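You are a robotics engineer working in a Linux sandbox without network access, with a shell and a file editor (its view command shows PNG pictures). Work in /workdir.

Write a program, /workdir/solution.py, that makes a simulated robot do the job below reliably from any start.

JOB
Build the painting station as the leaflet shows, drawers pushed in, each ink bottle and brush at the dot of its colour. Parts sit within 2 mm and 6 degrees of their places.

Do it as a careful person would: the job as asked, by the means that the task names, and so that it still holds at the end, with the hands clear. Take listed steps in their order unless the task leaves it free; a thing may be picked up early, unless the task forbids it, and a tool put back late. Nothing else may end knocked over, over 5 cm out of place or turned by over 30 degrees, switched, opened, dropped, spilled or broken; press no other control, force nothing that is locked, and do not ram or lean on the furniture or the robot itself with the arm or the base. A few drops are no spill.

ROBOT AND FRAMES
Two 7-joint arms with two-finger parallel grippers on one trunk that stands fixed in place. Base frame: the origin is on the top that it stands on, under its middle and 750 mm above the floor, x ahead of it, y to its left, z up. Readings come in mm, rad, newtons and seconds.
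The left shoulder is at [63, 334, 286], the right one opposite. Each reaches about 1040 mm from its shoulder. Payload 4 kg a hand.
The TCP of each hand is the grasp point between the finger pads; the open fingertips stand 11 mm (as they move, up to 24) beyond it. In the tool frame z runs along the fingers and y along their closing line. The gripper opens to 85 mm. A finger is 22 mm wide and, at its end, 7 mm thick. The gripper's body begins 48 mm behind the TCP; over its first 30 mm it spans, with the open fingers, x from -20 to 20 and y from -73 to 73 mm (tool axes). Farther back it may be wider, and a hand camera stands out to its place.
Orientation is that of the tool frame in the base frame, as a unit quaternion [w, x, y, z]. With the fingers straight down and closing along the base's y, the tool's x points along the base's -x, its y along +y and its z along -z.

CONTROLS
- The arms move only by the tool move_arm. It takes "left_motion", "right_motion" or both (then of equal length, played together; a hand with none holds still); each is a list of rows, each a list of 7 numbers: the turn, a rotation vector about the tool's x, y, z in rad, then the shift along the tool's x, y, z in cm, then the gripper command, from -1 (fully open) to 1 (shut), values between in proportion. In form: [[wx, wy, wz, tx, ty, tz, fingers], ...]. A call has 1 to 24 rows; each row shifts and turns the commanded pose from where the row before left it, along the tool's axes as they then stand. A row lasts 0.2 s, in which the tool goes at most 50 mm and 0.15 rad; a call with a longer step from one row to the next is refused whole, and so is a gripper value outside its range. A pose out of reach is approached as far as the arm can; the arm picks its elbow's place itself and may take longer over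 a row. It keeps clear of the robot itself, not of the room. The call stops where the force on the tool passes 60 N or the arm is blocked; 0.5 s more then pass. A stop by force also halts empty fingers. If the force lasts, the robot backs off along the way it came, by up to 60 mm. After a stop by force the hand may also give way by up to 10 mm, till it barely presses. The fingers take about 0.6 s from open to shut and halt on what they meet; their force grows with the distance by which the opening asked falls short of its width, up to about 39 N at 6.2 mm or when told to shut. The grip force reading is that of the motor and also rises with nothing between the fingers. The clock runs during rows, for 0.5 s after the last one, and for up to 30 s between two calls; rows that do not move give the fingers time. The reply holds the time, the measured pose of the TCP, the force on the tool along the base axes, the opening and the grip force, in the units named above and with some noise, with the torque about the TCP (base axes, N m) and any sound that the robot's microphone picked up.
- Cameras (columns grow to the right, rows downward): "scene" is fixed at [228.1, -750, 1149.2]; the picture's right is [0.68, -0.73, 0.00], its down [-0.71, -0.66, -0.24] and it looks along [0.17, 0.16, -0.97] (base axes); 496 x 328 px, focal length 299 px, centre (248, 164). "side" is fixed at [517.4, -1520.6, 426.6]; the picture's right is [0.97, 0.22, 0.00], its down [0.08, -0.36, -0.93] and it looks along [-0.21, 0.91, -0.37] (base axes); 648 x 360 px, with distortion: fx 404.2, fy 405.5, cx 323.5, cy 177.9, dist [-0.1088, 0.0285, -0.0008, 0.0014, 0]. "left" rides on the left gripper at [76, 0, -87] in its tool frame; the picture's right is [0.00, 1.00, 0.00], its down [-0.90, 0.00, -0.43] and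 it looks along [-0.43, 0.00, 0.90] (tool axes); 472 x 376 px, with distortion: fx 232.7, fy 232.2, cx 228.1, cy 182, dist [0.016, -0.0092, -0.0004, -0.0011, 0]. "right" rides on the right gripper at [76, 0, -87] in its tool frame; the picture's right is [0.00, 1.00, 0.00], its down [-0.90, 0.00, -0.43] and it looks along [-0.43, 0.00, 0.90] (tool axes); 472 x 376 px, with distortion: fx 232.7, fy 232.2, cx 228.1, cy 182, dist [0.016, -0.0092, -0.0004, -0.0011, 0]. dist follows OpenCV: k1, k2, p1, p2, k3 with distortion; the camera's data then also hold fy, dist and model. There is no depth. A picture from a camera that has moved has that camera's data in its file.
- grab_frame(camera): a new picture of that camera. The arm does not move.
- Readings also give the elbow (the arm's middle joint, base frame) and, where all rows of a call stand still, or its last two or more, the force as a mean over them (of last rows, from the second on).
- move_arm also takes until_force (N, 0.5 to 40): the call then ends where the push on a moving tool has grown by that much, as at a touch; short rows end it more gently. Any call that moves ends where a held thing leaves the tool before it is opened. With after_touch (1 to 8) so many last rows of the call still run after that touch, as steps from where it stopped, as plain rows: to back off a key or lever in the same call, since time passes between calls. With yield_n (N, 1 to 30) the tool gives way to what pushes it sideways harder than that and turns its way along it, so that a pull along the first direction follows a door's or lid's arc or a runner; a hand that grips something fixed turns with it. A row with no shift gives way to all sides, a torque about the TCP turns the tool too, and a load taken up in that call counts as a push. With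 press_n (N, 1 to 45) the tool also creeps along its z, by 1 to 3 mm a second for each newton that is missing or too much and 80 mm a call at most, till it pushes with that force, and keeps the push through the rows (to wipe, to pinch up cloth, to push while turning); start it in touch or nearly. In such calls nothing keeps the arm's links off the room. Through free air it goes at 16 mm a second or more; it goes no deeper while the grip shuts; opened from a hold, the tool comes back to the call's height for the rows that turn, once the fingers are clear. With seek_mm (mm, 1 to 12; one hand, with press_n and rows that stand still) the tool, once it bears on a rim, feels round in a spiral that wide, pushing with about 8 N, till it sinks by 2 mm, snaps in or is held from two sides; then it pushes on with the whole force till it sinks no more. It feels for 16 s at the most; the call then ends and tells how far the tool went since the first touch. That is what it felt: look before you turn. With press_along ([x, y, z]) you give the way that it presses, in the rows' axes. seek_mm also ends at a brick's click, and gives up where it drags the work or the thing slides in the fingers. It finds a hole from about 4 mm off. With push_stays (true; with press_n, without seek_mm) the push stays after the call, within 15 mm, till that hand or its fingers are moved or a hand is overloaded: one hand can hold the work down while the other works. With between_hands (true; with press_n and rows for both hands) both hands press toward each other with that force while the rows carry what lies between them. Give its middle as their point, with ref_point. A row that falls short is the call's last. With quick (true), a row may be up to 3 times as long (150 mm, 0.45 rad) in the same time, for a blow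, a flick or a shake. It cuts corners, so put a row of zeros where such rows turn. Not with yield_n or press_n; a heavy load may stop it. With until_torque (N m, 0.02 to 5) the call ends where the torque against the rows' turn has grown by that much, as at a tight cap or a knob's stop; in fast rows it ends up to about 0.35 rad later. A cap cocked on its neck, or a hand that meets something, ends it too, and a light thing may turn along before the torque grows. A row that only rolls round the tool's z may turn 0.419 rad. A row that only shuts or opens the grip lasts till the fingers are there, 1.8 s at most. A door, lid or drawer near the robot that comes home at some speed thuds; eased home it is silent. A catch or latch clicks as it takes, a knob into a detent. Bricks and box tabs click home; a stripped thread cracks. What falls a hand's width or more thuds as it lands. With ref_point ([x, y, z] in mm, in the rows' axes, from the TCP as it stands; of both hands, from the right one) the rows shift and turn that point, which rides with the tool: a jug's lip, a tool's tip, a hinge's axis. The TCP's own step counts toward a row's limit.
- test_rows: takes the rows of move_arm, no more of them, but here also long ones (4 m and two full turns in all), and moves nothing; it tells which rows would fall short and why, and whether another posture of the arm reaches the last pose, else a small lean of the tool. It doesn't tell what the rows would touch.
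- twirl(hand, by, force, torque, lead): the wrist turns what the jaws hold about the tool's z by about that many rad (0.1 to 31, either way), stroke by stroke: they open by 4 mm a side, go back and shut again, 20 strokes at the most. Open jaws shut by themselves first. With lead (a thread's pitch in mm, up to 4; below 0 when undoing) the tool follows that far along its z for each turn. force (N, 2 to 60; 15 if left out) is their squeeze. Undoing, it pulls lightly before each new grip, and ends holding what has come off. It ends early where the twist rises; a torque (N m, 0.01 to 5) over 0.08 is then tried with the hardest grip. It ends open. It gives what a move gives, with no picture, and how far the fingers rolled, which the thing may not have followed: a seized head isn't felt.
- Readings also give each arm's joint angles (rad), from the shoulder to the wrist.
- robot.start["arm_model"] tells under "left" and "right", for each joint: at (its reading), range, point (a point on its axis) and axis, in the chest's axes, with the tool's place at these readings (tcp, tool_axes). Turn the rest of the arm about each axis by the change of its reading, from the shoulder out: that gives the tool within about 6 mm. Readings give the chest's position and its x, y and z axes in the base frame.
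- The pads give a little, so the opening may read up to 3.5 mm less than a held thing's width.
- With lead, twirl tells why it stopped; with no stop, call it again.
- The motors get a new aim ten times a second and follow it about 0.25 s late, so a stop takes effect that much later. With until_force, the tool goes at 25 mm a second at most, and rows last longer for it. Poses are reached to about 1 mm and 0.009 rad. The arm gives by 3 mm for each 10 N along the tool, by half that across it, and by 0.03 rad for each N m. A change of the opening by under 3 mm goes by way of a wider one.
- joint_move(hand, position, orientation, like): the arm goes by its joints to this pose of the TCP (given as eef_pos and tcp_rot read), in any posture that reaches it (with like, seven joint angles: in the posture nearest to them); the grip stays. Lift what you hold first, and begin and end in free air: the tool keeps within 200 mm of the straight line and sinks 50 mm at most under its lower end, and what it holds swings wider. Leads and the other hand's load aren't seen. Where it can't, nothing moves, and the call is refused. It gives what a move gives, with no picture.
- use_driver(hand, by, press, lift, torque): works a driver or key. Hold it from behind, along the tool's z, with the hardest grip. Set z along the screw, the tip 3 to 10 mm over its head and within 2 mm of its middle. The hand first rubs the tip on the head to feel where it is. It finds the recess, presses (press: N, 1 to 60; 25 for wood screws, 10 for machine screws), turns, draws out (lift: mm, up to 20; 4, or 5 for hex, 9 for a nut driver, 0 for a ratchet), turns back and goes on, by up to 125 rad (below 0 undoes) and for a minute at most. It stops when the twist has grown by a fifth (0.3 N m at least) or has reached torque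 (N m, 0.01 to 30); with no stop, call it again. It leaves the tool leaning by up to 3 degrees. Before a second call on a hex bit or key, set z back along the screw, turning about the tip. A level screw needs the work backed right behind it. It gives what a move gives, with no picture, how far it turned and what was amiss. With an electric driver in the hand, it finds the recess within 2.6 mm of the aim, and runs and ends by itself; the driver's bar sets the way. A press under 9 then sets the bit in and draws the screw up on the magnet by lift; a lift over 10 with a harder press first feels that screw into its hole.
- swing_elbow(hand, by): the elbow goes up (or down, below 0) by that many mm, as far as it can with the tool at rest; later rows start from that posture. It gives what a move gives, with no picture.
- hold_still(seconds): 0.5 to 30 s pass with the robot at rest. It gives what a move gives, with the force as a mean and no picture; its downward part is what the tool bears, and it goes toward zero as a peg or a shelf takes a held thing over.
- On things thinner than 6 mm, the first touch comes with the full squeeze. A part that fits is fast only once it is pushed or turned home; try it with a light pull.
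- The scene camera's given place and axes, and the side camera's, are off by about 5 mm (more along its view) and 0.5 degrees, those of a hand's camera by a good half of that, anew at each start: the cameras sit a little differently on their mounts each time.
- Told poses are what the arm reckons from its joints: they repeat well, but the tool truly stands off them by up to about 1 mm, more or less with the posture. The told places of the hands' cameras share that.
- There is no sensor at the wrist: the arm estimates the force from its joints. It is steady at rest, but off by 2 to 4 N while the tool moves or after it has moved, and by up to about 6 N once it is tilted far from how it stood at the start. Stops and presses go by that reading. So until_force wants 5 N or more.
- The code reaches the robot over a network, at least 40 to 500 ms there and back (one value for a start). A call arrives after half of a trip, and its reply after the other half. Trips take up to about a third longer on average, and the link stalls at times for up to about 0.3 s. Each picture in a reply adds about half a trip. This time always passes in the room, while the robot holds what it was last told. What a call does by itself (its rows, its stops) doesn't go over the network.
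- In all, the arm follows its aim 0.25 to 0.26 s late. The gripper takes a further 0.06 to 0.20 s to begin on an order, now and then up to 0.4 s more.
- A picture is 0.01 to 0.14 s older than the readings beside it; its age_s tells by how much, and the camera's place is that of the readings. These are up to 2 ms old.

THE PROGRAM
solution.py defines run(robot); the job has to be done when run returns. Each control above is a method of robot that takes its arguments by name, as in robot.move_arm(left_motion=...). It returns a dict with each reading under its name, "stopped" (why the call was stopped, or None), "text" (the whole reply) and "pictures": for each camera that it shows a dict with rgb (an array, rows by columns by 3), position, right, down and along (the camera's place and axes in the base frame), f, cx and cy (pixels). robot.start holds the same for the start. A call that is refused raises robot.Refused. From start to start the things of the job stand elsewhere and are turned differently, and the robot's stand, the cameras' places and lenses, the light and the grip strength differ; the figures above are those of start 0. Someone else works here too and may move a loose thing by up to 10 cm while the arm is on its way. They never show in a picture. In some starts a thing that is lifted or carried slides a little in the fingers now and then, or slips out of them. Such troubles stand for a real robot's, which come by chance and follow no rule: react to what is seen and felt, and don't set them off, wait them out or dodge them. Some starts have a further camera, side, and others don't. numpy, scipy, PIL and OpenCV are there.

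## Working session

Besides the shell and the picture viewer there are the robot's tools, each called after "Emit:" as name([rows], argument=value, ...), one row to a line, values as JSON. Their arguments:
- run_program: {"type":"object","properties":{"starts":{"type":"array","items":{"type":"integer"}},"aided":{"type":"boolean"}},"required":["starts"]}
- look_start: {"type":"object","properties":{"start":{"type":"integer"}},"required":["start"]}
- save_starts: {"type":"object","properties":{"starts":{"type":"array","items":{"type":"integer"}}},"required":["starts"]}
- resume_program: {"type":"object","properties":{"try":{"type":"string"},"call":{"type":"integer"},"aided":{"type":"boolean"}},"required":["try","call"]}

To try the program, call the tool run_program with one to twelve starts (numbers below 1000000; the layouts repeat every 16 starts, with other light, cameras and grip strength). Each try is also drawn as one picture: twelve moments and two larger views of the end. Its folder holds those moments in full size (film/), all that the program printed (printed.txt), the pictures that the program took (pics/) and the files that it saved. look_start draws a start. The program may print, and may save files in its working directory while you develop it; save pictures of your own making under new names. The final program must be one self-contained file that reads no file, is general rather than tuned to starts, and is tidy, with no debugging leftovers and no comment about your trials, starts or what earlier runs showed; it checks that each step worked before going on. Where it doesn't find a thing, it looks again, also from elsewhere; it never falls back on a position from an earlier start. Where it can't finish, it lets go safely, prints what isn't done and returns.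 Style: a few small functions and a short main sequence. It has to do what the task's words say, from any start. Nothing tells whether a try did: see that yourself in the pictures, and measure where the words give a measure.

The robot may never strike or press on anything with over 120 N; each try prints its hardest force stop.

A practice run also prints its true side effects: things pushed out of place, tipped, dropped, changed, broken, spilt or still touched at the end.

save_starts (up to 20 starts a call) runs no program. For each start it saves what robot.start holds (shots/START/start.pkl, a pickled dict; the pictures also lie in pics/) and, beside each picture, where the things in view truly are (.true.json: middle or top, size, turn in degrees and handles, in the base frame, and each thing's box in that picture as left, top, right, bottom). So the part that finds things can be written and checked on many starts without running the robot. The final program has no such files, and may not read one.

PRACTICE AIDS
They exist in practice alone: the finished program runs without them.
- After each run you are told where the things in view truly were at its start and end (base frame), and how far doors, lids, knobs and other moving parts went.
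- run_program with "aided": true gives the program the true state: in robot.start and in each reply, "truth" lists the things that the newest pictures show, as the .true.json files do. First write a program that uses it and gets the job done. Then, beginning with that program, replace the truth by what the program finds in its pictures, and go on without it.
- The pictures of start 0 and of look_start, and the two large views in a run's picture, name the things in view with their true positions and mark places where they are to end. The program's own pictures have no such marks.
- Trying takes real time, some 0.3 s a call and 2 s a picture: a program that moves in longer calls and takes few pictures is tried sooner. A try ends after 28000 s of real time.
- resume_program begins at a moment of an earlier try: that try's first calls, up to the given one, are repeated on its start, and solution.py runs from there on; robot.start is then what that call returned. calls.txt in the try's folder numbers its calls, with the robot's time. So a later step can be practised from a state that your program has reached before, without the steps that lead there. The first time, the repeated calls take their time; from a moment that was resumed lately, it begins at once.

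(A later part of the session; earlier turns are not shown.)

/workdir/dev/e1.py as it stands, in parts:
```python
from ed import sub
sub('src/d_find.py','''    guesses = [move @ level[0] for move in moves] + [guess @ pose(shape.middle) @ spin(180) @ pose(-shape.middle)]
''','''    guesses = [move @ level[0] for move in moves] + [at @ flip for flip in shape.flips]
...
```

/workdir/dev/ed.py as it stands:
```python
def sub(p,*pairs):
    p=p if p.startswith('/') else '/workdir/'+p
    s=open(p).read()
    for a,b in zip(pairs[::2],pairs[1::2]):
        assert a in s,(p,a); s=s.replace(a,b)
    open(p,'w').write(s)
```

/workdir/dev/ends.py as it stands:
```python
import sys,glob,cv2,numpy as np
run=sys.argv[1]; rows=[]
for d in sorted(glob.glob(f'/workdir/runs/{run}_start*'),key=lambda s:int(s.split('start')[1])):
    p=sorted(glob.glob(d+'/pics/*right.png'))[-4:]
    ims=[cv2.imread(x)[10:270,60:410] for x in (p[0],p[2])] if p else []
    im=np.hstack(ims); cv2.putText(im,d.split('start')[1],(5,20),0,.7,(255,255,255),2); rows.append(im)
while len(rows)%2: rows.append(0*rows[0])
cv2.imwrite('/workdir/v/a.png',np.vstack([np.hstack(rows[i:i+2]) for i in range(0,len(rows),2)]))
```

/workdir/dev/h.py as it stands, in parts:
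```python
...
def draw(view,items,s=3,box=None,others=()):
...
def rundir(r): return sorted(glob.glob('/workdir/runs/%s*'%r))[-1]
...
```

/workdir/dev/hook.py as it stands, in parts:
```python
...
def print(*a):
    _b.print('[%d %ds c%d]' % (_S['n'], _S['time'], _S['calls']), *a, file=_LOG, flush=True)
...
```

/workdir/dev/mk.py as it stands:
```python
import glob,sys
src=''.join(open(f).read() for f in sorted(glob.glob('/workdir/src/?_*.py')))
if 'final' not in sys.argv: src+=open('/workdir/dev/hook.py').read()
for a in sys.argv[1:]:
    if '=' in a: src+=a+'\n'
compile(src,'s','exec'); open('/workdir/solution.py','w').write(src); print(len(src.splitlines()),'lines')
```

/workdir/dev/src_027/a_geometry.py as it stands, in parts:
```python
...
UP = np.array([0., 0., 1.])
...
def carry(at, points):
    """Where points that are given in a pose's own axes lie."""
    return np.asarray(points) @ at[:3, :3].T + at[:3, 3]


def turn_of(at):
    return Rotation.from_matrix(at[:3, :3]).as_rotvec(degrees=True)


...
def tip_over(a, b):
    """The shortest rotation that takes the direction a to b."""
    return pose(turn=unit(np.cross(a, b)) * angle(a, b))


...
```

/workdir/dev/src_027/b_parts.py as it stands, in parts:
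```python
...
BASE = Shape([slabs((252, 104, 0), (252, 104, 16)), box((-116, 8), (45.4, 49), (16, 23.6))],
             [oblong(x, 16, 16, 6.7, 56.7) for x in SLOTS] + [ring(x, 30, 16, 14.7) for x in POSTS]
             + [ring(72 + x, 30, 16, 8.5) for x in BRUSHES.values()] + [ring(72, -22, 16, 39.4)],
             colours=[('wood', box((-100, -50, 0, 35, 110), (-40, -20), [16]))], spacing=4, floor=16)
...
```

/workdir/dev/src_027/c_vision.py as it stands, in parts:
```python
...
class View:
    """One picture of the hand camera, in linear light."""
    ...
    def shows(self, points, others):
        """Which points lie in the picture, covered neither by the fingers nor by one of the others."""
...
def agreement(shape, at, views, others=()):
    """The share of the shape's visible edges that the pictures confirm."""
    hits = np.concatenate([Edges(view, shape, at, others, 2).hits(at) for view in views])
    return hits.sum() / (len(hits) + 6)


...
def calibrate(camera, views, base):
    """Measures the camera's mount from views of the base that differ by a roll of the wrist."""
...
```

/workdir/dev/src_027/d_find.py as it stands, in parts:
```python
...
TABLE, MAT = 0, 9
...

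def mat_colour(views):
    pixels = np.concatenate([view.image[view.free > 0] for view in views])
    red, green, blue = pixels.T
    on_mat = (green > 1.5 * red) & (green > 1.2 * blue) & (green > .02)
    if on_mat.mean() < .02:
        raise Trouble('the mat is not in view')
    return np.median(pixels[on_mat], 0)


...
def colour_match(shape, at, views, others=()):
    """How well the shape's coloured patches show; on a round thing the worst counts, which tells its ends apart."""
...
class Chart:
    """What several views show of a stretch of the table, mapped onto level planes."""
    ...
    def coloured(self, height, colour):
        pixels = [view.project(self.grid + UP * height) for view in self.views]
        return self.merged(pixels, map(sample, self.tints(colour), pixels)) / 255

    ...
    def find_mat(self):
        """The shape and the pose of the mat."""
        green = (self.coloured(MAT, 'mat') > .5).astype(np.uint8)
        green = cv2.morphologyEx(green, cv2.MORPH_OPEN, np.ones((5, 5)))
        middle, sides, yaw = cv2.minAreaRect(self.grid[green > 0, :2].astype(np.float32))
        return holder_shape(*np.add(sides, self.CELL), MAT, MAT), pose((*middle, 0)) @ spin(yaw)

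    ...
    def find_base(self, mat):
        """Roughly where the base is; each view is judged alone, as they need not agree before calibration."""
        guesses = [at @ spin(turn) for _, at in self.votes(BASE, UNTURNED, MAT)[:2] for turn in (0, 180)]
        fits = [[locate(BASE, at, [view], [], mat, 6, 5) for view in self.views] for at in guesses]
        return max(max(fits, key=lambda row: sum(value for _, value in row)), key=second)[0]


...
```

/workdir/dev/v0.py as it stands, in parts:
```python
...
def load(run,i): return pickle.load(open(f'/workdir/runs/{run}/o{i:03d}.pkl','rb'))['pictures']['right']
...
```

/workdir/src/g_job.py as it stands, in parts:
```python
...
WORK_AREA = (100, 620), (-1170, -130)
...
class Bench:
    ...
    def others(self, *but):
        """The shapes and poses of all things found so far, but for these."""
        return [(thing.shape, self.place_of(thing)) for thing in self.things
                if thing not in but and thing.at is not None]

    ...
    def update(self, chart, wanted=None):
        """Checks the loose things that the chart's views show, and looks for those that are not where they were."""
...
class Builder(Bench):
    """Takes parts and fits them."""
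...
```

Emit:
run_program(starts=[88,89,90,91,92,93,94,95])

```text
start 88: the program ran to its end; ended at 43 s after 24 calls; force stops 0; side effects: none; picture: runs/027_start88/film.png
truly, at the start (base frame, mm): station base middle [255.0, -654.0, 21.0], turned -61.0 degrees; station upright middle [195.0, -930.0, 40.0], turned 90.0 degrees; station upright middle [195.0, -885.0, 40.0], turned 90.0 degrees; station upright middle [195.0, -840.0, 40.0], turned 90.0 degrees; bottle deck middle [430.0, -660.0, 15.0], turned 90.0 degrees; little drawer middle [336.0, -957.0, 24.0], turned -27.0 degrees; little drawer middle [321.0, -846.0, 24.0], turned -143.0 degrees; rail post middle [270.0, -460.0, 43.0], turned 90.0 degrees; rail post middle [270.0, -400.0, 43.0], turned 90.0 degrees; brush rail middle [452.0, -461.0, 14.0], turned -12.0 degrees; water pot middle [434.0, -369.0, 29.0], turned 63.0 degrees; yellow ink bottle middle [496.0, -741.0, 36.0], turned 64.0 degrees; orange ink bottle middle [342.0, -265.0, 36.0], turned 21.0 degrees; purple ink bottle middle [450.0, -909.0, 45.0], turned -62.0 degrees; teal ink bottle middle [498.0, -854.0, 36.0], turned 121.0 degrees; red mop brush middle [185.0, -371.0, 94.0], turned 90.0 degrees
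truly, at the end (base frame, mm): station base middle [255.0, -654.0, 21.0], turned -61.0 degrees; station upright middle [195.0, -930.0, 40.0], turned 90.0 degrees; station upright middle [195.0, -885.0, 40.0], turned 90.0 degrees; station upright middle [195.0, -840.0, 40.0], turned 90.0 degrees; bottle deck middle [430.0, -660.0, 15.0], turned 90.0 degrees; little drawer middle [336.0, -957.0, 24.0], turned -27.0 degrees; little drawer middle [321.0, -846.0, 24.0], turned -143.0 degrees; rail post middle [270.0, -460.0, 43.0], turned 90.0 degrees; rail post middle [270.0, -400.0, 43.0], turned 90.0 degrees; brush rail middle [452.0, -461.0, 14.0], turned -12.0 degrees; water pot middle [434.0, -369.0, 29.0], turned 63.0 degrees; yellow ink bottle middle [496.0, -741.0, 36.0], turned 64.0 degrees; orange ink bottle middle [342.0, -265.0, 36.0], turned 21.0 degrees; purple ink bottle middle [450.0, -909.0, 45.0], turned -62.0 degrees; teal ink bottle middle [498.0, -854.0, 36.0], turned 121.0 degrees; red mop brush middle [185.0, -371.0, 94.0], turned 90.0 degrees
Stopped: the mat is not in view. Not done: upright, upright, upright, deck, drawer, drawer, post, post, rail, water pot, yellow bottle, orange bottle, purple bottle, teal bottle, red brush, blue brush.

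start 89: the program ran to its end; ended at 991 s after 409 calls; force stops 0; side effects: none; picture: runs/027_start89/film.png
truly, at the start (base frame, mm): station base middle [299.0, -539.0, 21.0], turned -89.0 degrees; station upright middle [197.0, -860.0, 40.0], turned 90.0 degrees; station upright middle [197.0, -815.0, 40.0], turned 90.0 degrees; station upright middle [197.0, -770.0, 40.0], turned 90.0 degrees; bottle deck middle [432.0, -590.0, 15.0], turned 90.0 degrees; little drawer middle [322.0, -951.0, 22.0], turned 142.0 degrees; little drawer middle [299.0, -813.0, 24.0], turned 119.0 degrees; rail post middle [272.0, -390.0, 43.0], turned 90.0 degrees; rail post middle [272.0, -330.0, 43.0], turned 90.0 degrees; brush rail middle [425.0, -362.0, 14.0], turned -76.0 degrees; water pot middle [438.0, -207.0, 25.0], turned -6.0 degrees; yellow ink bottle middle [470.0, -717.0, 45.0], turned 78.0 degrees; orange ink bottle middle [337.0, -318.0, 45.0], turned 9.0 degrees; purple ink bottle middle [392.0, -939.0, 45.0], turned -14.0 degrees; teal ink bottle middle [443.0, -786.0, 45.0], turned 129.0 degrees; red mop brush middle [187.0, -301.0, 94.0], turned 90.0 degrees
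truly, at the end (base frame, mm): station base middle [300.0, -539.0, 21.0], turned -89.0 degrees; station upright middle [316.0, -485.0, 40.0], turned -89.0 degrees; station upright middle [315.0, -427.0, 40.0], turned -89.0 degrees; station upright middle [316.0, -543.0, 40.0], turned -89.0 degrees; bottle deck middle [316.0, -485.0, 62.0], turned -89.0 degrees; little drawer middle [308.0, -455.0, 40.0], turned -89.0 degrees; little drawer middle [308.0, -513.0, 40.0], turned -89.0 degrees; rail post middle [331.0, -653.0, 47.0], turned -74.0 degrees; rail post middle [331.0, -568.0, 47.0], turned 13.0 degrees; brush rail middle [330.0, -611.0, 74.0], turned -89.0 degrees; water pot middle [279.0, -611.0, 39.0], turned -67.0 degrees; yellow ink bottle middle [320.0, -444.0, 96.0], turned -50.0 degrees; orange ink bottle middle [321.0, -468.0, 96.0], turned 163.0 degrees; purple ink bottle middle [321.0, -501.0, 96.0], turned -8.0 degrees; teal ink bottle middle [322.0, -526.0, 96.0], turned -16.0 degrees; red mop brush middle [331.0, -595.0, 99.0], turned 61.0 degrees
teal bottle: it did not go in

start 90: the program ran to its end; ended at 937 s after 409 calls; force stops 0; side effects: none; picture: runs/027_start90/film.png
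truly, at the start (base frame, mm): station base middle [314.0, -607.0, 21.0], turned -92.0 degrees; station upright middle [246.0, -918.0, 40.0], turned 90.0 degrees; station upright middle [246.0, -873.0, 40.0], turned 90.0 degrees; station upright middle [246.0, -828.0, 40.0], turned 90.0 degrees; bottle deck middle [466.0, -664.0, 15.0], turned 152.0 degrees; little drawer middle [409.0, -917.0, 24.0], turned -158.0 degrees; little drawer middle [324.0, -835.0, 24.0], turned -171.0 degrees; rail post middle [322.0, -448.0, 43.0], turned 90.0 degrees; rail post middle [322.0, -388.0, 43.0], turned 90.0 degrees; brush rail middle [297.0, -264.0, 12.0], turned 38.0 degrees; water pot middle [433.0, -433.0, 29.0], turned 92.0 degrees; yellow ink bottle middle [433.0, -812.0, 45.0], turned -175.0 degrees; orange ink bottle middle [435.0, -362.0, 45.0], turned 62.0 degrees; purple ink bottle middle [427.0, -1100.0, 36.0], turned 18.0 degrees; teal ink bottle middle [489.0, -857.0, 45.0], turned 55.0 degrees; red mop brush middle [238.0, -359.0, 94.0], turned 90.0 degrees
truly, at the end (base frame, mm): station base middle [314.0, -608.0, 21.0], turned -92.0 degrees; station upright middle [334.0, -496.0, 40.0], turned 88.0 degrees; station upright middle [330.0, -612.0, 40.0], turned 88.0 degrees; station upright middle [332.0, -554.0, 40.0], turned 88.0 degrees; bottle deck middle [332.0, -554.0, 62.0], turned -92.0 degrees; little drawer middle [324.0, -583.0, 40.0], turned -92.0 degrees; little drawer middle [326.0, -525.0, 40.0], turned -92.0 degrees; rail post middle [342.0, -639.0, 47.0], turned -23.0 degrees; rail post middle [340.0, -723.0, 47.0], turned -34.0 degrees; brush rail middle [341.0, -681.0, 74.0], turned -92.0 degrees; water pot middle [289.0, -679.0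, 39.0], turned 112.0 degrees; yellow ink bottle middle [339.0, -514.0, 96.0], turned 23.0 degrees; orange ink bottle middle [337.0, -537.0, 96.0], turned 115.0 degrees; purple ink bottle middle [337.0, -572.0, 96.0], turned 153.0 degrees; teal ink bottle middle [335.0, -596.0, 96.0], turned 56.0 degrees; red mop brush middle [340.0, -665.0, 99.0], turned 79.0 degrees
deck: the arm was stopped (stopped in row 18 (right hand): the held thing left the tool; the commanded pose is now the measured one)
drawer: it has shifted in the fingers

start 91: the program ran to its end; ended at 979 s after 397 calls; force stops 0; side effects: none; picture: runs/027_start91/film.png
truly, at the start (base frame, mm): station base middle [270.0, -597.0, 21.0], turned 89.0 degrees; station upright middle [187.0, -876.0, 40.0], turned 89.0 degrees; station upright middle [187.0, -831.0, 40.0], turned 89.0 degrees; station upright middle [188.0, -786.0, 40.0], turned 89.0 degrees; bottle deck middle [423.0, -694.0, 15.0], turned -105.0 degrees; little drawer middle [259.0, -978.0, 20.0], turned -111.0 degrees; little drawer middle [281.0, -870.0, 24.0], turned -6.0 degrees; rail post middle [267.0, -407.0, 43.0], turned 89.0 degrees; rail post middle [268.0, -347.0, 43.0], turned 89.0 degrees; brush rail middle [229.0, -240.0, 14.0], turned 20.0 degrees; water pot middle [371.0, -435.0, 29.0], turned -31.0 degrees; yellow ink bottle middle [340.0, -771.0, 45.0], turned -2.0 degrees; orange ink bottle middle [352.0, -307.0, 45.0], turned -62.0 degrees; purple ink bottle middle [386.0, -1011.0, 10.0], turned -3.0 degrees; teal ink bottle middle [419.0, -831.0, 45.0], turned 21.0 degrees; red mop brush middle [184.0, -317.0, 94.0], turned 89.0 degrees
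truly, at the end (base frame, mm): station base middle [270.0, -597.0, 21.0], turned 89.0 degrees; station upright middle [254.0, -593.0, 40.0], turned 89.0 degrees; station upright middle [253.0, -709.0, 40.0], turned 89.0 degrees; station upright middle [254.0, -651.0, 40.0], turned 89.0 degrees; bottle deck middle [254.0, -652.0, 62.0], turned 90.0 degrees; little drawer middle [261.0, -622.0, 40.0], turned 89.0 degrees; little drawer middle [260.0, -681.0, 40.0], turned 89.0 degrees; rail post middle [240.0, -567.0, 47.0], turned -163.0 degrees; rail post middle [241.0, -483.0, 47.0], turned 74.0 degrees; brush rail middle [241.0, -526.0, 74.0], turned 89.0 degrees; water pot middle [293.0, -526.0, 39.0], turned -110.0 degrees; yellow ink bottle middle [249.0, -693.0, 96.0], turned -16.0 degrees; orange ink bottle middle [248.0, -668.0, 96.0], turned -59.0 degrees; purple ink bottle middle [249.0, -635.0, 96.0], turned -45.0 degrees; teal ink bottle middle [249.0, -611.0, 96.0], turned 102.0 degrees; red mop brush middle [240.0, -541.0, 99.0], turned -80.0 degrees

start 92: the program ran to its end; ended at 837 s after 356 calls; force stops 0; side effects: none; picture: runs/027_start92/film.png
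truly, at the start (base frame, mm): station base middle [291.0, -522.0, 21.0], turned 123.0 degrees; station upright middle [249.0, -821.0, 40.0], turned 90.0 degrees; station upright middle [249.0, -776.0, 40.0], turned 90.0 degrees; station upright middle [249.0, -731.0, 40.0], turned 90.0 degrees; bottle deck middle [500.0, -574.0, 15.0], turned -91.0 degrees; little drawer middle [286.0, -889.0, 24.0], turned -89.0 degrees; little drawer middle [366.0, -736.0, 24.0], turned 90.0 degrees; rail post middle [323.0, -351.0, 43.0], turned 90.0 degrees; rail post middle [323.0, -291.0, 43.0], turned 90.0 degrees; brush rail middle [520.0, -321.0, 14.0], turned 120.0 degrees; water pot middle [484.0, -417.0, 29.0], turned 102.0 degrees; yellow ink bottle middle [510.0, -728.0, 45.0], turned -155.0 degrees; orange ink bottle middle [500.0, -221.0, 45.0], turned -19.0 degrees; purple ink bottle middle [379.0, -883.0, 45.0], turned -42.0 degrees; teal ink bottle middle [379.0, -797.0, 45.0], turned -134.0 degrees; red mop brush middle [238.0, -262.0, 94.0], turned 90.0 degrees
truly, at the end (base frame, mm): station base middle [291.0, -523.0, 21.0], turned 123.0 degrees; station upright middle [339.0, -626.0, 40.0], turned 123.0 degrees; station upright middle [307.0, -577.0, 40.0], turned 123.0 degrees; station upright middle [276.0, -528.0, 40.0], turned 123.0 degrees; bottle deck middle [307.0, -578.0, 62.0], turned 123.0 degrees; little drawer middle [297.0, -549.0, 40.0], turned 123.0 degrees; little drawer middle [329.0, -598.0, 40.0], turned 123.0 degrees; rail post middle [205.0, -443.0, 47.0], turned 93.0 degrees; rail post middle [250.0, -513.0, 47.0], turned -30.0 degrees; brush rail middle [228.0, -478.0, 74.0], turned 123.0 degrees; water pot middle [271.0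, -450.0, 39.0], turned 157.0 degrees; yellow ink bottle middle [325.0, -614.0, 96.0], turned -69.0 degrees; orange ink bottle middle [313.0, -595.0, 96.0], turned 157.0 degrees; purple ink bottle middle [294.0, -565.0, 96.0], turned 146.0 degrees; teal ink bottle middle [280.0, -546.0, 96.0], turned 114.0 degrees; red mop brush middle [237.0, -491.0, 99.0], turned 94.0 degrees

start 93: the program ran to its end; ended at 801 s after 361 calls; force stops 0; side effects: none; picture: runs/027_start93/film.png
truly, at the start (base frame, mm): station base middle [322.0, -546.0, 21.0], turned 90.0 degrees; station upright middle [244.0, -827.0, 40.0], turned 90.0 degrees; station upright middle [244.0, -782.0, 40.0], turned 90.0 degrees; station upright middle [243.0, -737.0, 40.0], turned 90.0 degrees; bottle deck middle [500.0, -562.0, 15.0], turned -88.0 degrees; little drawer middle [335.0, -814.0, 24.0], turned 88.0 degrees; little drawer middle [375.0, -743.0, 24.0], turned -88.0 degrees; rail post middle [317.0, -356.0, 43.0], turned 90.0 degrees; rail post middle [316.0, -296.0, 43.0], turned 90.0 degrees; brush rail middle [435.0, -342.0, 14.0], turned -158.0 degrees; water pot middle [292.0, -236.0, 29.0], turned 166.0 degrees; yellow ink bottle middle [411.0, -662.0, 45.0], turned -162.0 degrees; orange ink bottle middle [543.0, -235.0, 36.0], turned 36.0 degrees; purple ink bottle middle [508.0, -857.0, 45.0], turned -109.0 degrees; teal ink bottle middle [477.0, -732.0, 45.0], turned -78.0 degrees; red mop brush middle [231.0, -268.0, 94.0], turned 90.0 degrees
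truly, at the end (base frame, mm): station base middle [322.0, -546.0, 21.0], turned 90.0 degrees; station upright middle [307.0, -601.0, 40.0], turned 90.0 degrees; station upright middle [307.0, -659.0, 40.0], turned 90.0 degrees; station upright middle [307.0, -543.0, 40.0], turned 90.0 degrees; bottle deck middle [307.0, -601.0, 62.0], turned 90.0 degrees; little drawer middle [313.0, -572.0, 40.0], turned 90.0 degrees; little drawer middle [313.0, -630.0, 40.0], turned 90.0 degrees; rail post middle [292.0, -433.0, 47.0], turned 49.0 degrees; rail post middle [292.0, -517.0, 47.0], turned 119.0 degrees; brush rail middle [293.0, -475.0, 74.0], turned 90.0 degrees; water pot middle [344.0, -474.0, 39.0], turned 178.0 degrees; yellow ink bottle middle [302.0, -643.0, 96.0], turned 132.0 degrees; orange ink bottle middle [301.0, -618.0, 96.0], turned 96.0 degrees; purple ink bottle middle [302.0, -584.0, 96.0], turned -104.0 degrees; teal ink bottle middle [301.0, -560.0, 96.0], turned -74.0 degrees; red mop brush middle [292.0, -490.0, 99.0], turned -95.0 degrees

start 94: the program ran to its end; ended at 951 s after 384 calls; force stops 0; side effects: none; picture: runs/027_start94/film.png
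truly, at the start (base frame, mm): station base middle [303.0, -583.0, 21.0], turned 43.0 degrees; station upright middle [239.0, -862.0, 40.0], turned 89.0 degrees; station upright middle [240.0, -817.0, 40.0], turned 89.0 degrees; station upright middle [241.0, -772.0, 40.0], turned 89.0 degrees; bottle deck middle [485.0, -633.0, 15.0], turned -105.0 degrees; little drawer middle [336.0, -905.0, 24.0], turned 68.0 degrees; little drawer middle [350.0, -813.0, 24.0], turned -147.0 degrees; rail post middle [325.0, -394.0, 43.0], turned 89.0 degrees; rail post middle [326.0, -334.0, 43.0], turned 89.0 degrees; brush rail middle [294.0, -236.0, 14.0], turned 148.0 degrees; water pot middle [434.0, -334.0, 29.0], turned 88.0 degrees; yellow ink bottle middle [449.0, -747.0, 45.0], turned 119.0 degrees; orange ink bottle middle [496.0, -277.0, 45.0], turned 147.0 degrees; purple ink bottle middle [482.0, -987.0, 10.0], turned -2.0 degrees; teal ink bottle middle [449.0, -837.0, 45.0], turned 139.0 degrees; red mop brush middle [242.0, -303.0, 94.0], turned 89.0 degrees
truly, at the end (base frame, mm): station base middle [303.0, -583.0, 21.0], turned 43.0 degrees; station upright middle [253.0, -608.0, 40.0], turned -137.0 degrees; station upright middle [211.0, -648.0, 40.0], turned -137.0 degrees; station upright middle [296.0, -569.0, 40.0], turned 43.0 degrees; bottle deck middle [253.0, -609.0, 62.0], turned 43.0 degrees; little drawer middle [237.0, -633.0, 40.0], turned 43.0 degrees; little drawer middle [280.0, -594.0, 40.0], turned 43.0 degrees; rail post middle [366.0, -483.0, 47.0], turned -74.0 degrees; rail post middle [305.0, -540.0, 47.0], turned 87.0 degrees; brush rail middle [335.0, -512.0, 74.0], turned 43.0 degrees; water pot middle [371.0, -549.0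, 39.0], turned 120.0 degrees; yellow ink bottle middle [220.0, -633.0, 96.0], turned 46.0 degrees; orange ink bottle middle [238.0, -616.0, 96.0], turned -80.0 degrees; purple ink bottle middle [263.0, -594.0, 96.0], turned 179.0 degrees; teal ink bottle middle [280.0, -577.0, 96.0], turned -153.0 degrees; red mop brush middle [323.0, -523.0, 99.0], turned 16.0 degrees

start 95: the program ran to its end; ended at 664 s after 343 calls; force stops 0; side effects: none; picture: runs/027_start95/film.png
truly, at the start (base frame, mm): station base middle [325.0, -550.0, 21.0], turned 90.0 degrees; station upright middle [245.0, -830.0, 40.0], turned 90.0 degrees; station upright middle [245.0, -785.0, 40.0], turned 90.0 degrees; station upright middle [245.0, -740.0, 40.0], turned 90.0 degrees; bottle deck middle [505.0, -540.0, 15.0], turned 88.0 degrees; little drawer middle [387.0, -891.0, 24.0], turned -82.0 degrees; little drawer middle [418.0, -685.0, 24.0], turned -3.0 degrees; rail post middle [320.0, -360.0, 43.0], turned 90.0 degrees; rail post middle [320.0, -300.0, 43.0], turned 90.0 degrees; brush rail middle [445.0, -385.0, 14.0], turned 174.0 degrees; water pot middle [219.0, -500.0, 29.0], turned 123.0 degrees; yellow ink bottle middle [488.0, -657.0, 45.0], turned -20.0 degrees; orange ink bottle middle [534.0, -271.0, 45.0], turned 153.0 degrees; purple ink bottle middle [515.0, -879.0, 45.0], turned -111.0 degrees; teal ink bottle middle [452.0, -818.0, 45.0], turned 125.0 degrees; red mop brush middle [235.0, -271.0, 94.0], turned 90.0 degrees
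truly, at the end (base frame, mm): station base middle [322.0, -550.0, 21.0], turned 88.0 degrees; station upright middle [304.0, -604.0, 40.0], turned 88.0 degrees; station upright middle [302.0, -662.0, 40.0], turned 88.0 degrees; station upright middle [306.0, -546.0, 40.0], turned -92.0 degrees; bottle deck middle [304.0, -604.0, 62.0], turned 89.0 degrees; little drawer middle [312.0, -575.0, 40.0], turned 88.0 degrees; little drawer middle [310.0, -633.0, 40.0], turned 88.0 degrees; rail post middle [295.0, -435.0, 47.0], turned 42.0 degrees; rail post middle [293.0, -519.0, 47.0], turned 165.0 degrees; brush rail middle [295.0, -478.0, 74.0], turned 88.0 degrees; water pot middle [347.0, -479.0, 39.0], turned 159.0 degrees; yellow ink bottle middle [299.0, -645.0, 96.0], turned -46.0 degrees; orange ink bottle middle [298.0, -621.0, 96.0], turned -171.0 degrees; purple ink bottle middle [299.0, -586.0, 96.0], turned -96.0 degrees; teal ink bottle middle [300.0, -563.0, 96.0], turned 130.0 degrees; red mop brush middle [293.0, -494.0, 99.0], turned 106.0 degrees
```

```bash
cd /workdir; ls runs/027_start88/pics | head -30; python - <<'E'
import glob,cv2,numpy as np
rows=[]
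for d in sorted(glob.glob('/workdir/runs/027_start*')):
    p=sorted(glob.glob(d+'/pics/*right.png'))[1:9]
    rows.append(cv2.resize(cv2.imread(p[2]),None,fx=.7,fy=.7))
cv2.imwrite('/workdir/v/b.png',np.vstack([np.hstack(rows[:4]),np.hstack(rows[4:])]))
E
python dev/ends.py 027
```

```text
000_left.json
000_left.png
000_right.json
000_right.png
000_scene.json
000_scene.png
000_side.json
000_side.png
006_right.json
006_right.png
008_right.json
008_right.png
011_right.json
011_right.png
016_right.json
016_right.png
018_right.json
018_right.png
021_right.json
021_right.png
023_right.json
023_right.png
026_right.json
026_right.png
```

View /workdir/v/b.png

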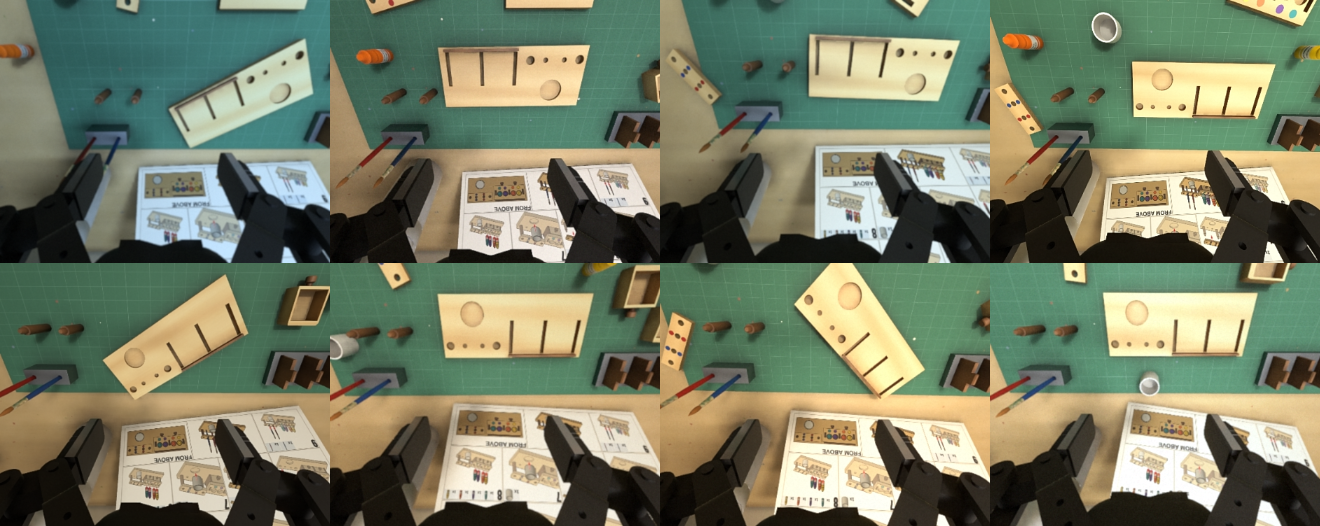

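View /workdir/v/a.png

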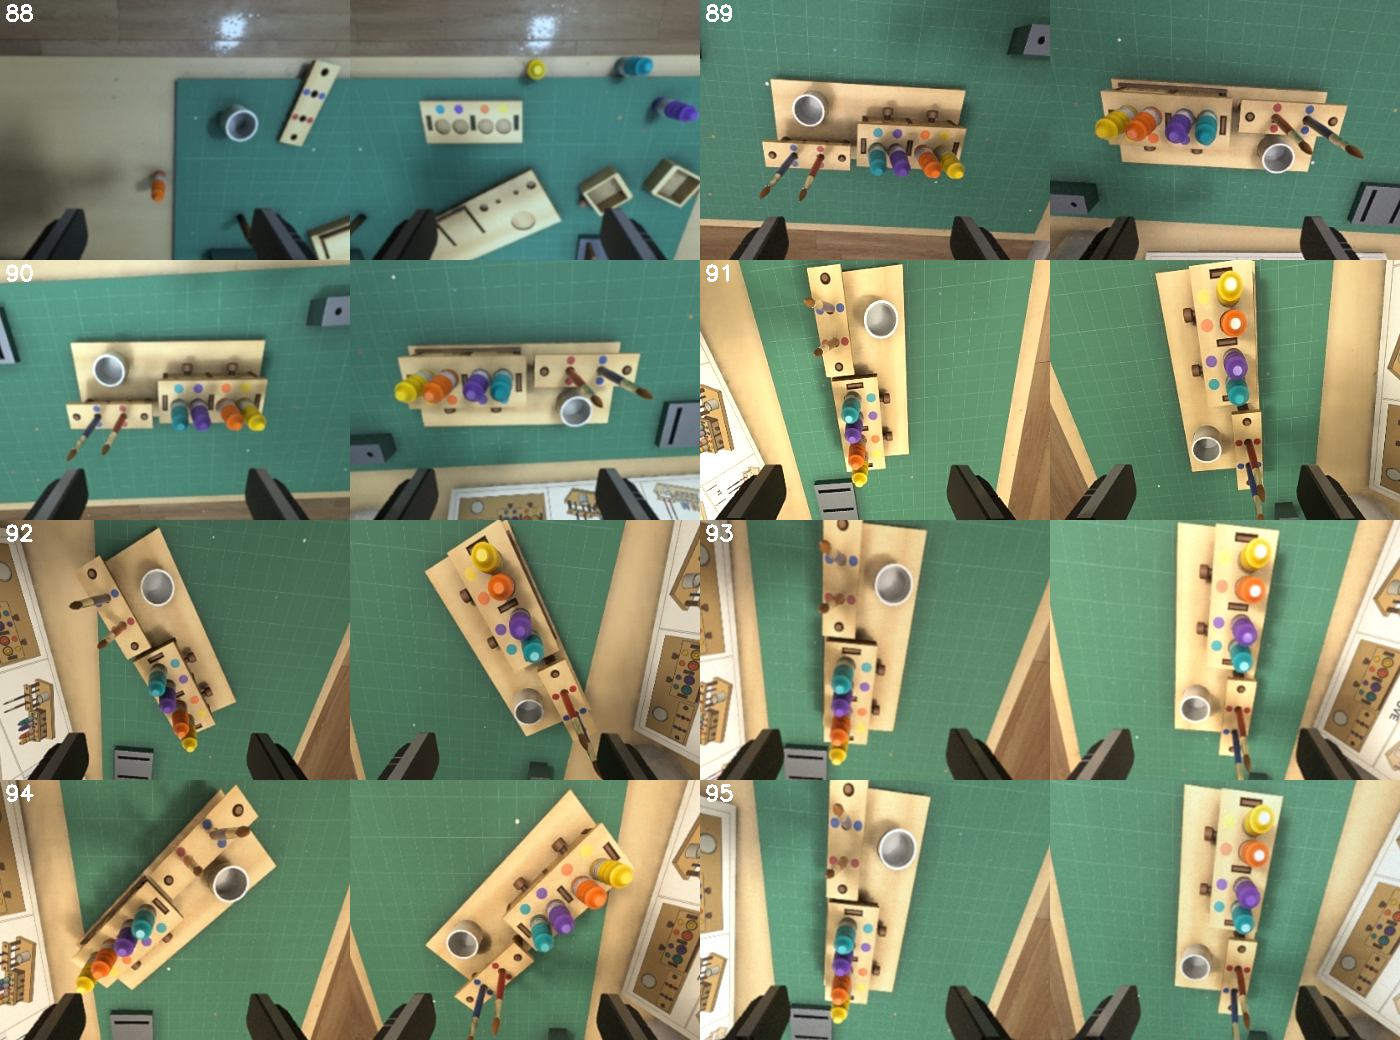

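```bash
cd /workdir/dev; cat t19.py; cat > t60.py <<'E'
import glob,cv2,numpy as np,os
np.set_printoptions(precision=2,suppress=True)
out=[]
for d in sorted(glob.glob('/workdir/runs/0[12]*_start*')):
    p=sorted(glob.glob(d+'/pics/*right.png'))[1:9]
    if len(p)<8 or int(os.path.basename(d)[:3])<17: continue
    px=np.concatenate([((cv2.imread(x)[4:200:4,::4,::-1]/255.)**2.2).reshape(-1,3) for x in p]); r,g,b=px.T
    m=(g>1.5*r)&(g>.02); med=np.median(px[m],0)
    old=m&(g>1.2*b); mo=np.median(px[old],0) if old.any() else med*0
    out.append((med[1]/med[2],med[1]/med[0],med[1],m.mean(),old.mean(),np.abs(mo/med-1).max(),os.path.basename(d)))
out.sort()
for o in out[:9]+out[-3:]: print('G/B %.2f G/R %.2f G %.3f share %.2f old %.2f diff %.3f %s'%o)
a=np.array([o[:6] for o in out]); print(len(a),a.min(0),np.median(a,0),a.max(0))
E
time python t60.py; cat ../runs/027_start88/pics/006_right.json | head -c 600
```

```text
# t19.py runs... : redo the survey's finding offline and compare with the truth
from h import *
for run in sys.argv[1:]:
    b,v,d=restore(run,12); views=[]; truth={}
    for n in range(8):
        r=pickle.load(open(f'{rundir(run)}/v{n:03d}.pkl','rb')); views.append(View(b.arm.camera,r['picture'],r['state']['width']))
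        for t in r['truth'] or []: truth[t['name'],tuple(t['centre'])]=t
    for t in b.things[1:]: t.at=None
    t0=time.time(); b.update(Chart(views,*WORK_AREA)); out=[]
    for p in b.parts:
        if p.at is None: out.append(p.name+' MISSING'); continue
        c=carry(p.at,p.shape.middle); t=min(truth.values(),key=lambda t:norm(c-t['centre']),default=None); sc=score(p.shape,p.at,views,b.others(p))
        e=norm(c-t['centre']) if t else 0
        if sc<.72 or (e>2.5 and p.name!="blue brush") or (t and t["tilt"]>3): out.append('%s s%.2f e%.1f tilt %.0f/%s'%(p.name,sc,e,angle(p.at[:3,2],UP),t and t['tilt']))
    print(run,'%.0fs'%(time.time()-t0),*out,sep=' | ')
G/B 1.04 G/R 4.17 G 0.160 share 0.44 old 0.01 diff 0.465 027_start88
G/B 1.33 G/R 3.29 G 0.198 share 0.47 old 0.45 diff 0.000 027_start90
G/B 1.41 G/R 3.21 G 0.205 share 0.42 old 0.42 diff 0.000 026_start121
G/B 1.42 G/R 3.19 G 0.198 share 0.42 old 0.42 diff 0.000 025_start121
G/B 1.42 G/R 3.19 G 0.198 share 0.42 old 0.42 diff 0.000 024_start121
G/B 1.45 G/R 2.72 G 0.173 share 0.42 old 0.41 diff 0.019 020_start55
G/B 1.46 G/R 2.95 G 0.212 share 0.42 old 0.42 diff 0.000 020_start56
G/B 1.48 G/R 2.69 G 0.177 share 0.42 old 0.42 diff 0.000 027_start89
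G/B 1.49 G/R 2.92 G 0.216 share 0.44 old 0.43 diff 0.028 024_start115
G/B 1.96 G/R 2.19 G 0.267 share 0.40 old 0.40 diff 0.000 021_start65
G/B 1.98 G/R 2.37 G 0.142 share 0.40 old 0.40 diff 0.000 026_start125
G/B 2.02 G/R 2.34 G 0.145 share 0.40 old 0.40 diff 0.000 025_start125
84 [1.04 2.19 0.14 0.4  0.01 0.  ] [1.65 2.55 0.21 0.42 0.42 0.  ] [2.02 4.17 0.45 0.47 0.46 0.47]
{"position": [346.8, -959.0, 327.6], "right": [-0.0039, -1.0, -0.0031], "down": [-0.9009, 0.0022, 0.4341], "along": [-0.4341, 0.0046, -0.9009], "f": 232.7, "cx": 228.1, "cy": 182.0, "fy": 232.2, "dist": [0.016, -0.0092, -0.0004, -0.0011, 0], "model": "radial", "age_s": 0.03}
real	0m4.356s
user	0m3.408s
sys	0m0.068s
```

Emit:
save_starts(starts=[200,201,202,203,204,205,206,207,208,209,210,211,212,213,214,215,216,217,218,219])

```text
shots/200: start.pkl, pics/000_scene.true.json, pics/000_right.true.json, pics/000_left.true.json, pics/000_side.true.json
shots/201: start.pkl, pics/000_scene.true.json, pics/000_right.true.json, pics/000_left.true.json, pics/000_side.true.json
shots/202: start.pkl, pics/000_scene.true.json, pics/000_right.true.json, pics/000_left.true.json, pics/000_side.true.json
shots/203: start.pkl, pics/000_scene.true.json, pics/000_right.true.json, pics/000_left.true.json, pics/000_side.true.json
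shots/204: start.pkl, pics/000_scene.true.json, pics/000_right.true.json, pics/000_left.true.json, pics/000_side.true.json
shots/205: start.pkl, pics/000_scene.true.json, pics/000_right.true.json, pics/000_left.true.json, pics/000_side.true.json
shots/206: start.pkl, pics/000_scene.true.json, pics/000_right.true.json, pics/000_left.true.json, pics/000_side.true.json
shots/207: start.pkl, pics/000_scene.true.json, pics/000_right.true.json, pics/000_left.true.json, pics/000_side.true.json
shots/208: start.pkl, pics/000_scene.true.json, pics/000_right.true.json, pics/000_left.true.json, pics/000_side.true.json
shots/209: start.pkl, pics/000_scene.true.json, pics/000_right.true.json, pics/000_left.true.json, pics/000_side.true.json
shots/210: start.pkl, pics/000_scene.true.json, pics/000_right.true.json, pics/000_left.true.json, pics/000_side.true.json
shots/211: start.pkl, pics/000_scene.true.json, pics/000_right.true.json, pics/000_left.true.json, pics/000_side.true.json
shots/212: start.pkl, pics/000_scene.true.json, pics/000_right.true.json, pics/000_left.true.json, pics/000_side.true.json
shots/213: start.pkl, pics/000_scene.true.json, pics/000_right.true.json, pics/000_left.true.json, pics/000_side.true.json
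shots/214: start.pkl, pics/000_scene.true.json, pics/000_right.true.json, pics/000_left.true.json, pics/000_side.true.json
shots/215: start.pkl, pics/000_scene.true.json, pics/000_right.true.json, pics/000_left.true.json, pics/000_side.true.json
shots/216: start.pkl, pics/000_scene.true.json, pics/000_right.true.json, pics/000_left.true.json, pics/000_side.true.json
shots/217: start.pkl, pics/000_scene.true.json, pics/000_right.true.json, pics/000_left.true.json, pics/000_side.true.json
shots/218: start.pkl, pics/000_scene.true.json, pics/000_right.true.json, pics/000_left.true.json, pics/000_side.true.json
shots/219: start.pkl, pics/000_scene.true.json, pics/000_right.true.json, pics/000_left.true.json, pics/000_side.true.json
```

```bash
cd /workdir; PYTHONPATH=dev python - <<'E'
from ed import sub
sub('src/c_vision.py' if 'def mat_colour' in open('src/c_vision.py').read() else 'src/d_find.py',
'''def mat_colour(views):
    pixels = np.concatenate([view.image[view.free > 0] for view in views])
    red, green, blue = pixels.T
    on_mat = (green > 1.5 * red) & (green > 1.2 * blue) & (green > .02)
''','''def mat_colour(views):
    """The colour of the mat, which under any cast is the one large surface with little red in it."""
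    pixels = np.concatenate([view.image[view.free > 0] for view in views])
    on_mat = pixels[:, 1] > np.maximum(1.5 * pixels[:, 0], .02)
''')
E
cd dev; cat > t61.py <<'E'
from h import *
import json
run=sys.argv[1]; ps=sorted(glob.glob(rundir(run)+'/pics/*right.png'))
def pic(p):
    j=json.load(open(p[:-3]+'json')); j['rgb']=cv2.imread(p)[...,::-1]; return j
b=Builder(_R); cam=b.arm.camera
views=[View(cam,pic(p),85) for p in ps[1:9]]
cam.mat=mat_colour(views); print(cam.mat)
t0=time.time(); chart=Chart(views,*WORK_AREA); b.mat=chart.find_mat(); print('mat',b.mat[0].corners.max(0),b.mat[1][:3,3],turn_of(b.mat[1]))
b.base.at=chart.find_base(b.mat); print('base',b.base.at[:3,3],turn_of(b.base.at),colour_match(BASE,b.base.at,views))
flat=tip_over(b.base.at[:3,2],UP)@b.base.at; flat[2,3]=MAT
b.base.at=calibrate(cam,[v for v in views if v.shows(carry(flat,BASE.points),()).mean()>.4],flat); print(inv(cam.told)@cam.mount)
chart=Chart(views,*WORK_AREA); b.mat=chart.find_mat(); print('mat',b.mat[0].corners.max(0),b.mat[1][:3,3]); 
cv2.imwrite('/workdir/v/c.png',np.hstack([np.uint8(255*chart.coloured(MAT,c)) for c in ('mat','wood','grey','blue')]))
b.update(chart)
for p in b.things[1:]:
    print(p.name,None if p.at is None else (carry(p.at,p.shape.middle).round(),'agree %.2f colour %.2f'%(agreement(p.shape,p.at,views,b.others(p)),colour_match(p.shape,p.at,views,b.others(p)))))
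print(time.time()-t0); pickle.dump(([t.at for t in b.things],cam.mount),open('f88.pkl','wb'))
cv2.imwrite('/workdir/v/b.png',np.vstack([np.hstack([draw(v,[],1) for v in views[k:k+4]]) for k in (0,4)]))
E
timeout 280 python t61.py 027_start88
```

```text
Traceback (most recent call last):
  File "/workdir/dev/t61.py", line 6, in <module>
    b=Builder(_R); cam=b.arm.camera
              ^^
NameError: name '_R' is not defined
```

View /workdir/v/b.png

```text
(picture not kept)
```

```bash
cd /workdir/dev; sed -i 's/^import json/import json\nfrom h import _R/' t61.py; timeout 280 python t61.py 027_start88
```

```text
[0.04 0.16 0.15]
mat [358.5 172.5   9. ] [ 313. -648.    0.] [ 0.  0. 90.]
base [ 257.   -653.37    8.55] [  0.25  -0.24 -61.16] 0.9523635
[[ 1.   -0.    0.    1.35]
 [ 0.    1.    0.01 -0.96]
 [-0.   -0.01  1.   -0.33]
 [ 0.    0.    0.    1.  ]]
mat [358.5 172.5   9. ] [ 313. -651.    0.]
rack (array([ 196., -885.,   16.]), 'agree 0.90 colour 0.95')
block (array([ 186., -396.,   27.]), 'agree 0.80 colour 0.91')
upright (array([ 196., -930.,   41.]), 'agree 0.81 colour 0.94')
upright (array([ 196., -886.,   41.]), 'agree 0.78 colour 0.94')
upright (array([ 196., -841.,   40.]), 'agree 0.76 colour 0.95')
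deck (array([ 431., -661.,   15.]), 'agree 0.82 colour 0.99')
rail (array([ 453., -462.,   14.]), 'agree 0.89 colour 0.98')
water pot (array([ 435., -370.,   29.]), 'agree 0.84 colour 0.92')
yellow bottle (array([ 497., -742.,   36.]), 'agree 0.84 colour 0.95')
orange bottle (array([ 343., -266.,   36.]), 'agree 0.83 colour 0.95')
purple bottle (array([ 451., -910.,   45.]), 'agree 0.86 colour 0.95')
teal bottle (array([ 499., -855.,   36.]), 'agree 0.81 colour 0.95')
red brush (array([ 187., -372.,   93.]), 'agree 0.94 colour 0.91')
blue brush (array([ 186., -420.,   93.]), 'agree 0.90 colour 0.92')
drawer (array([ 323., -847.,   24.]), 'agree 0.83 colour 0.95')
drawer (array([ 337., -958.,   24.]), 'agree 0.87 colour 0.73')
post (array([ 271., -461.,   43.]), 'agree 0.91 colour 0.67')
post (array([ 272., -401.,   43.]), 'agree 0.93 colour 0.64')
58.73025560379028
```

```bash
cd /workdir; python - <<'E'
import glob,cv2,numpy as np
o=[]
for p in sorted(glob.glob('/workdir/shots/*/pics/000_right.png')):
    px=((cv2.imread(p)[4:200:2,::2,::-1]/255.)**2.2).reshape(-1,3); m=px[:,1]>np.maximum(1.5*px[:,0],.02); r,g,b=np.median(px[m],0); o.append((g/r,g/b,g,m.mean()))
o=np.array(o); print(len(o),o.min(0).round(2),o.max(0).round(2))
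E
python dev/mk.py final; diff solution.py dev/final_027.py; cp -r src dev/src_028; cp solution.py dev/final_028.py; awk 'length>120' solution.py
```

```text
36 [2.21 1.37 0.14 0.02] [2.97 1.98 0.4  0.64]
1524 lines
500d499
<     """The colour of the mat, which under any cast is the one large surface with little red in it."""
502c501,502
<     on_mat = pixels[:, 1] > np.maximum(1.5 * pixels[:, 0], .02)
---
>     red, green, blue = pixels.T
>     on_mat = (green > 1.5 * red) & (green > 1.2 * blue) & (green > .02)
```

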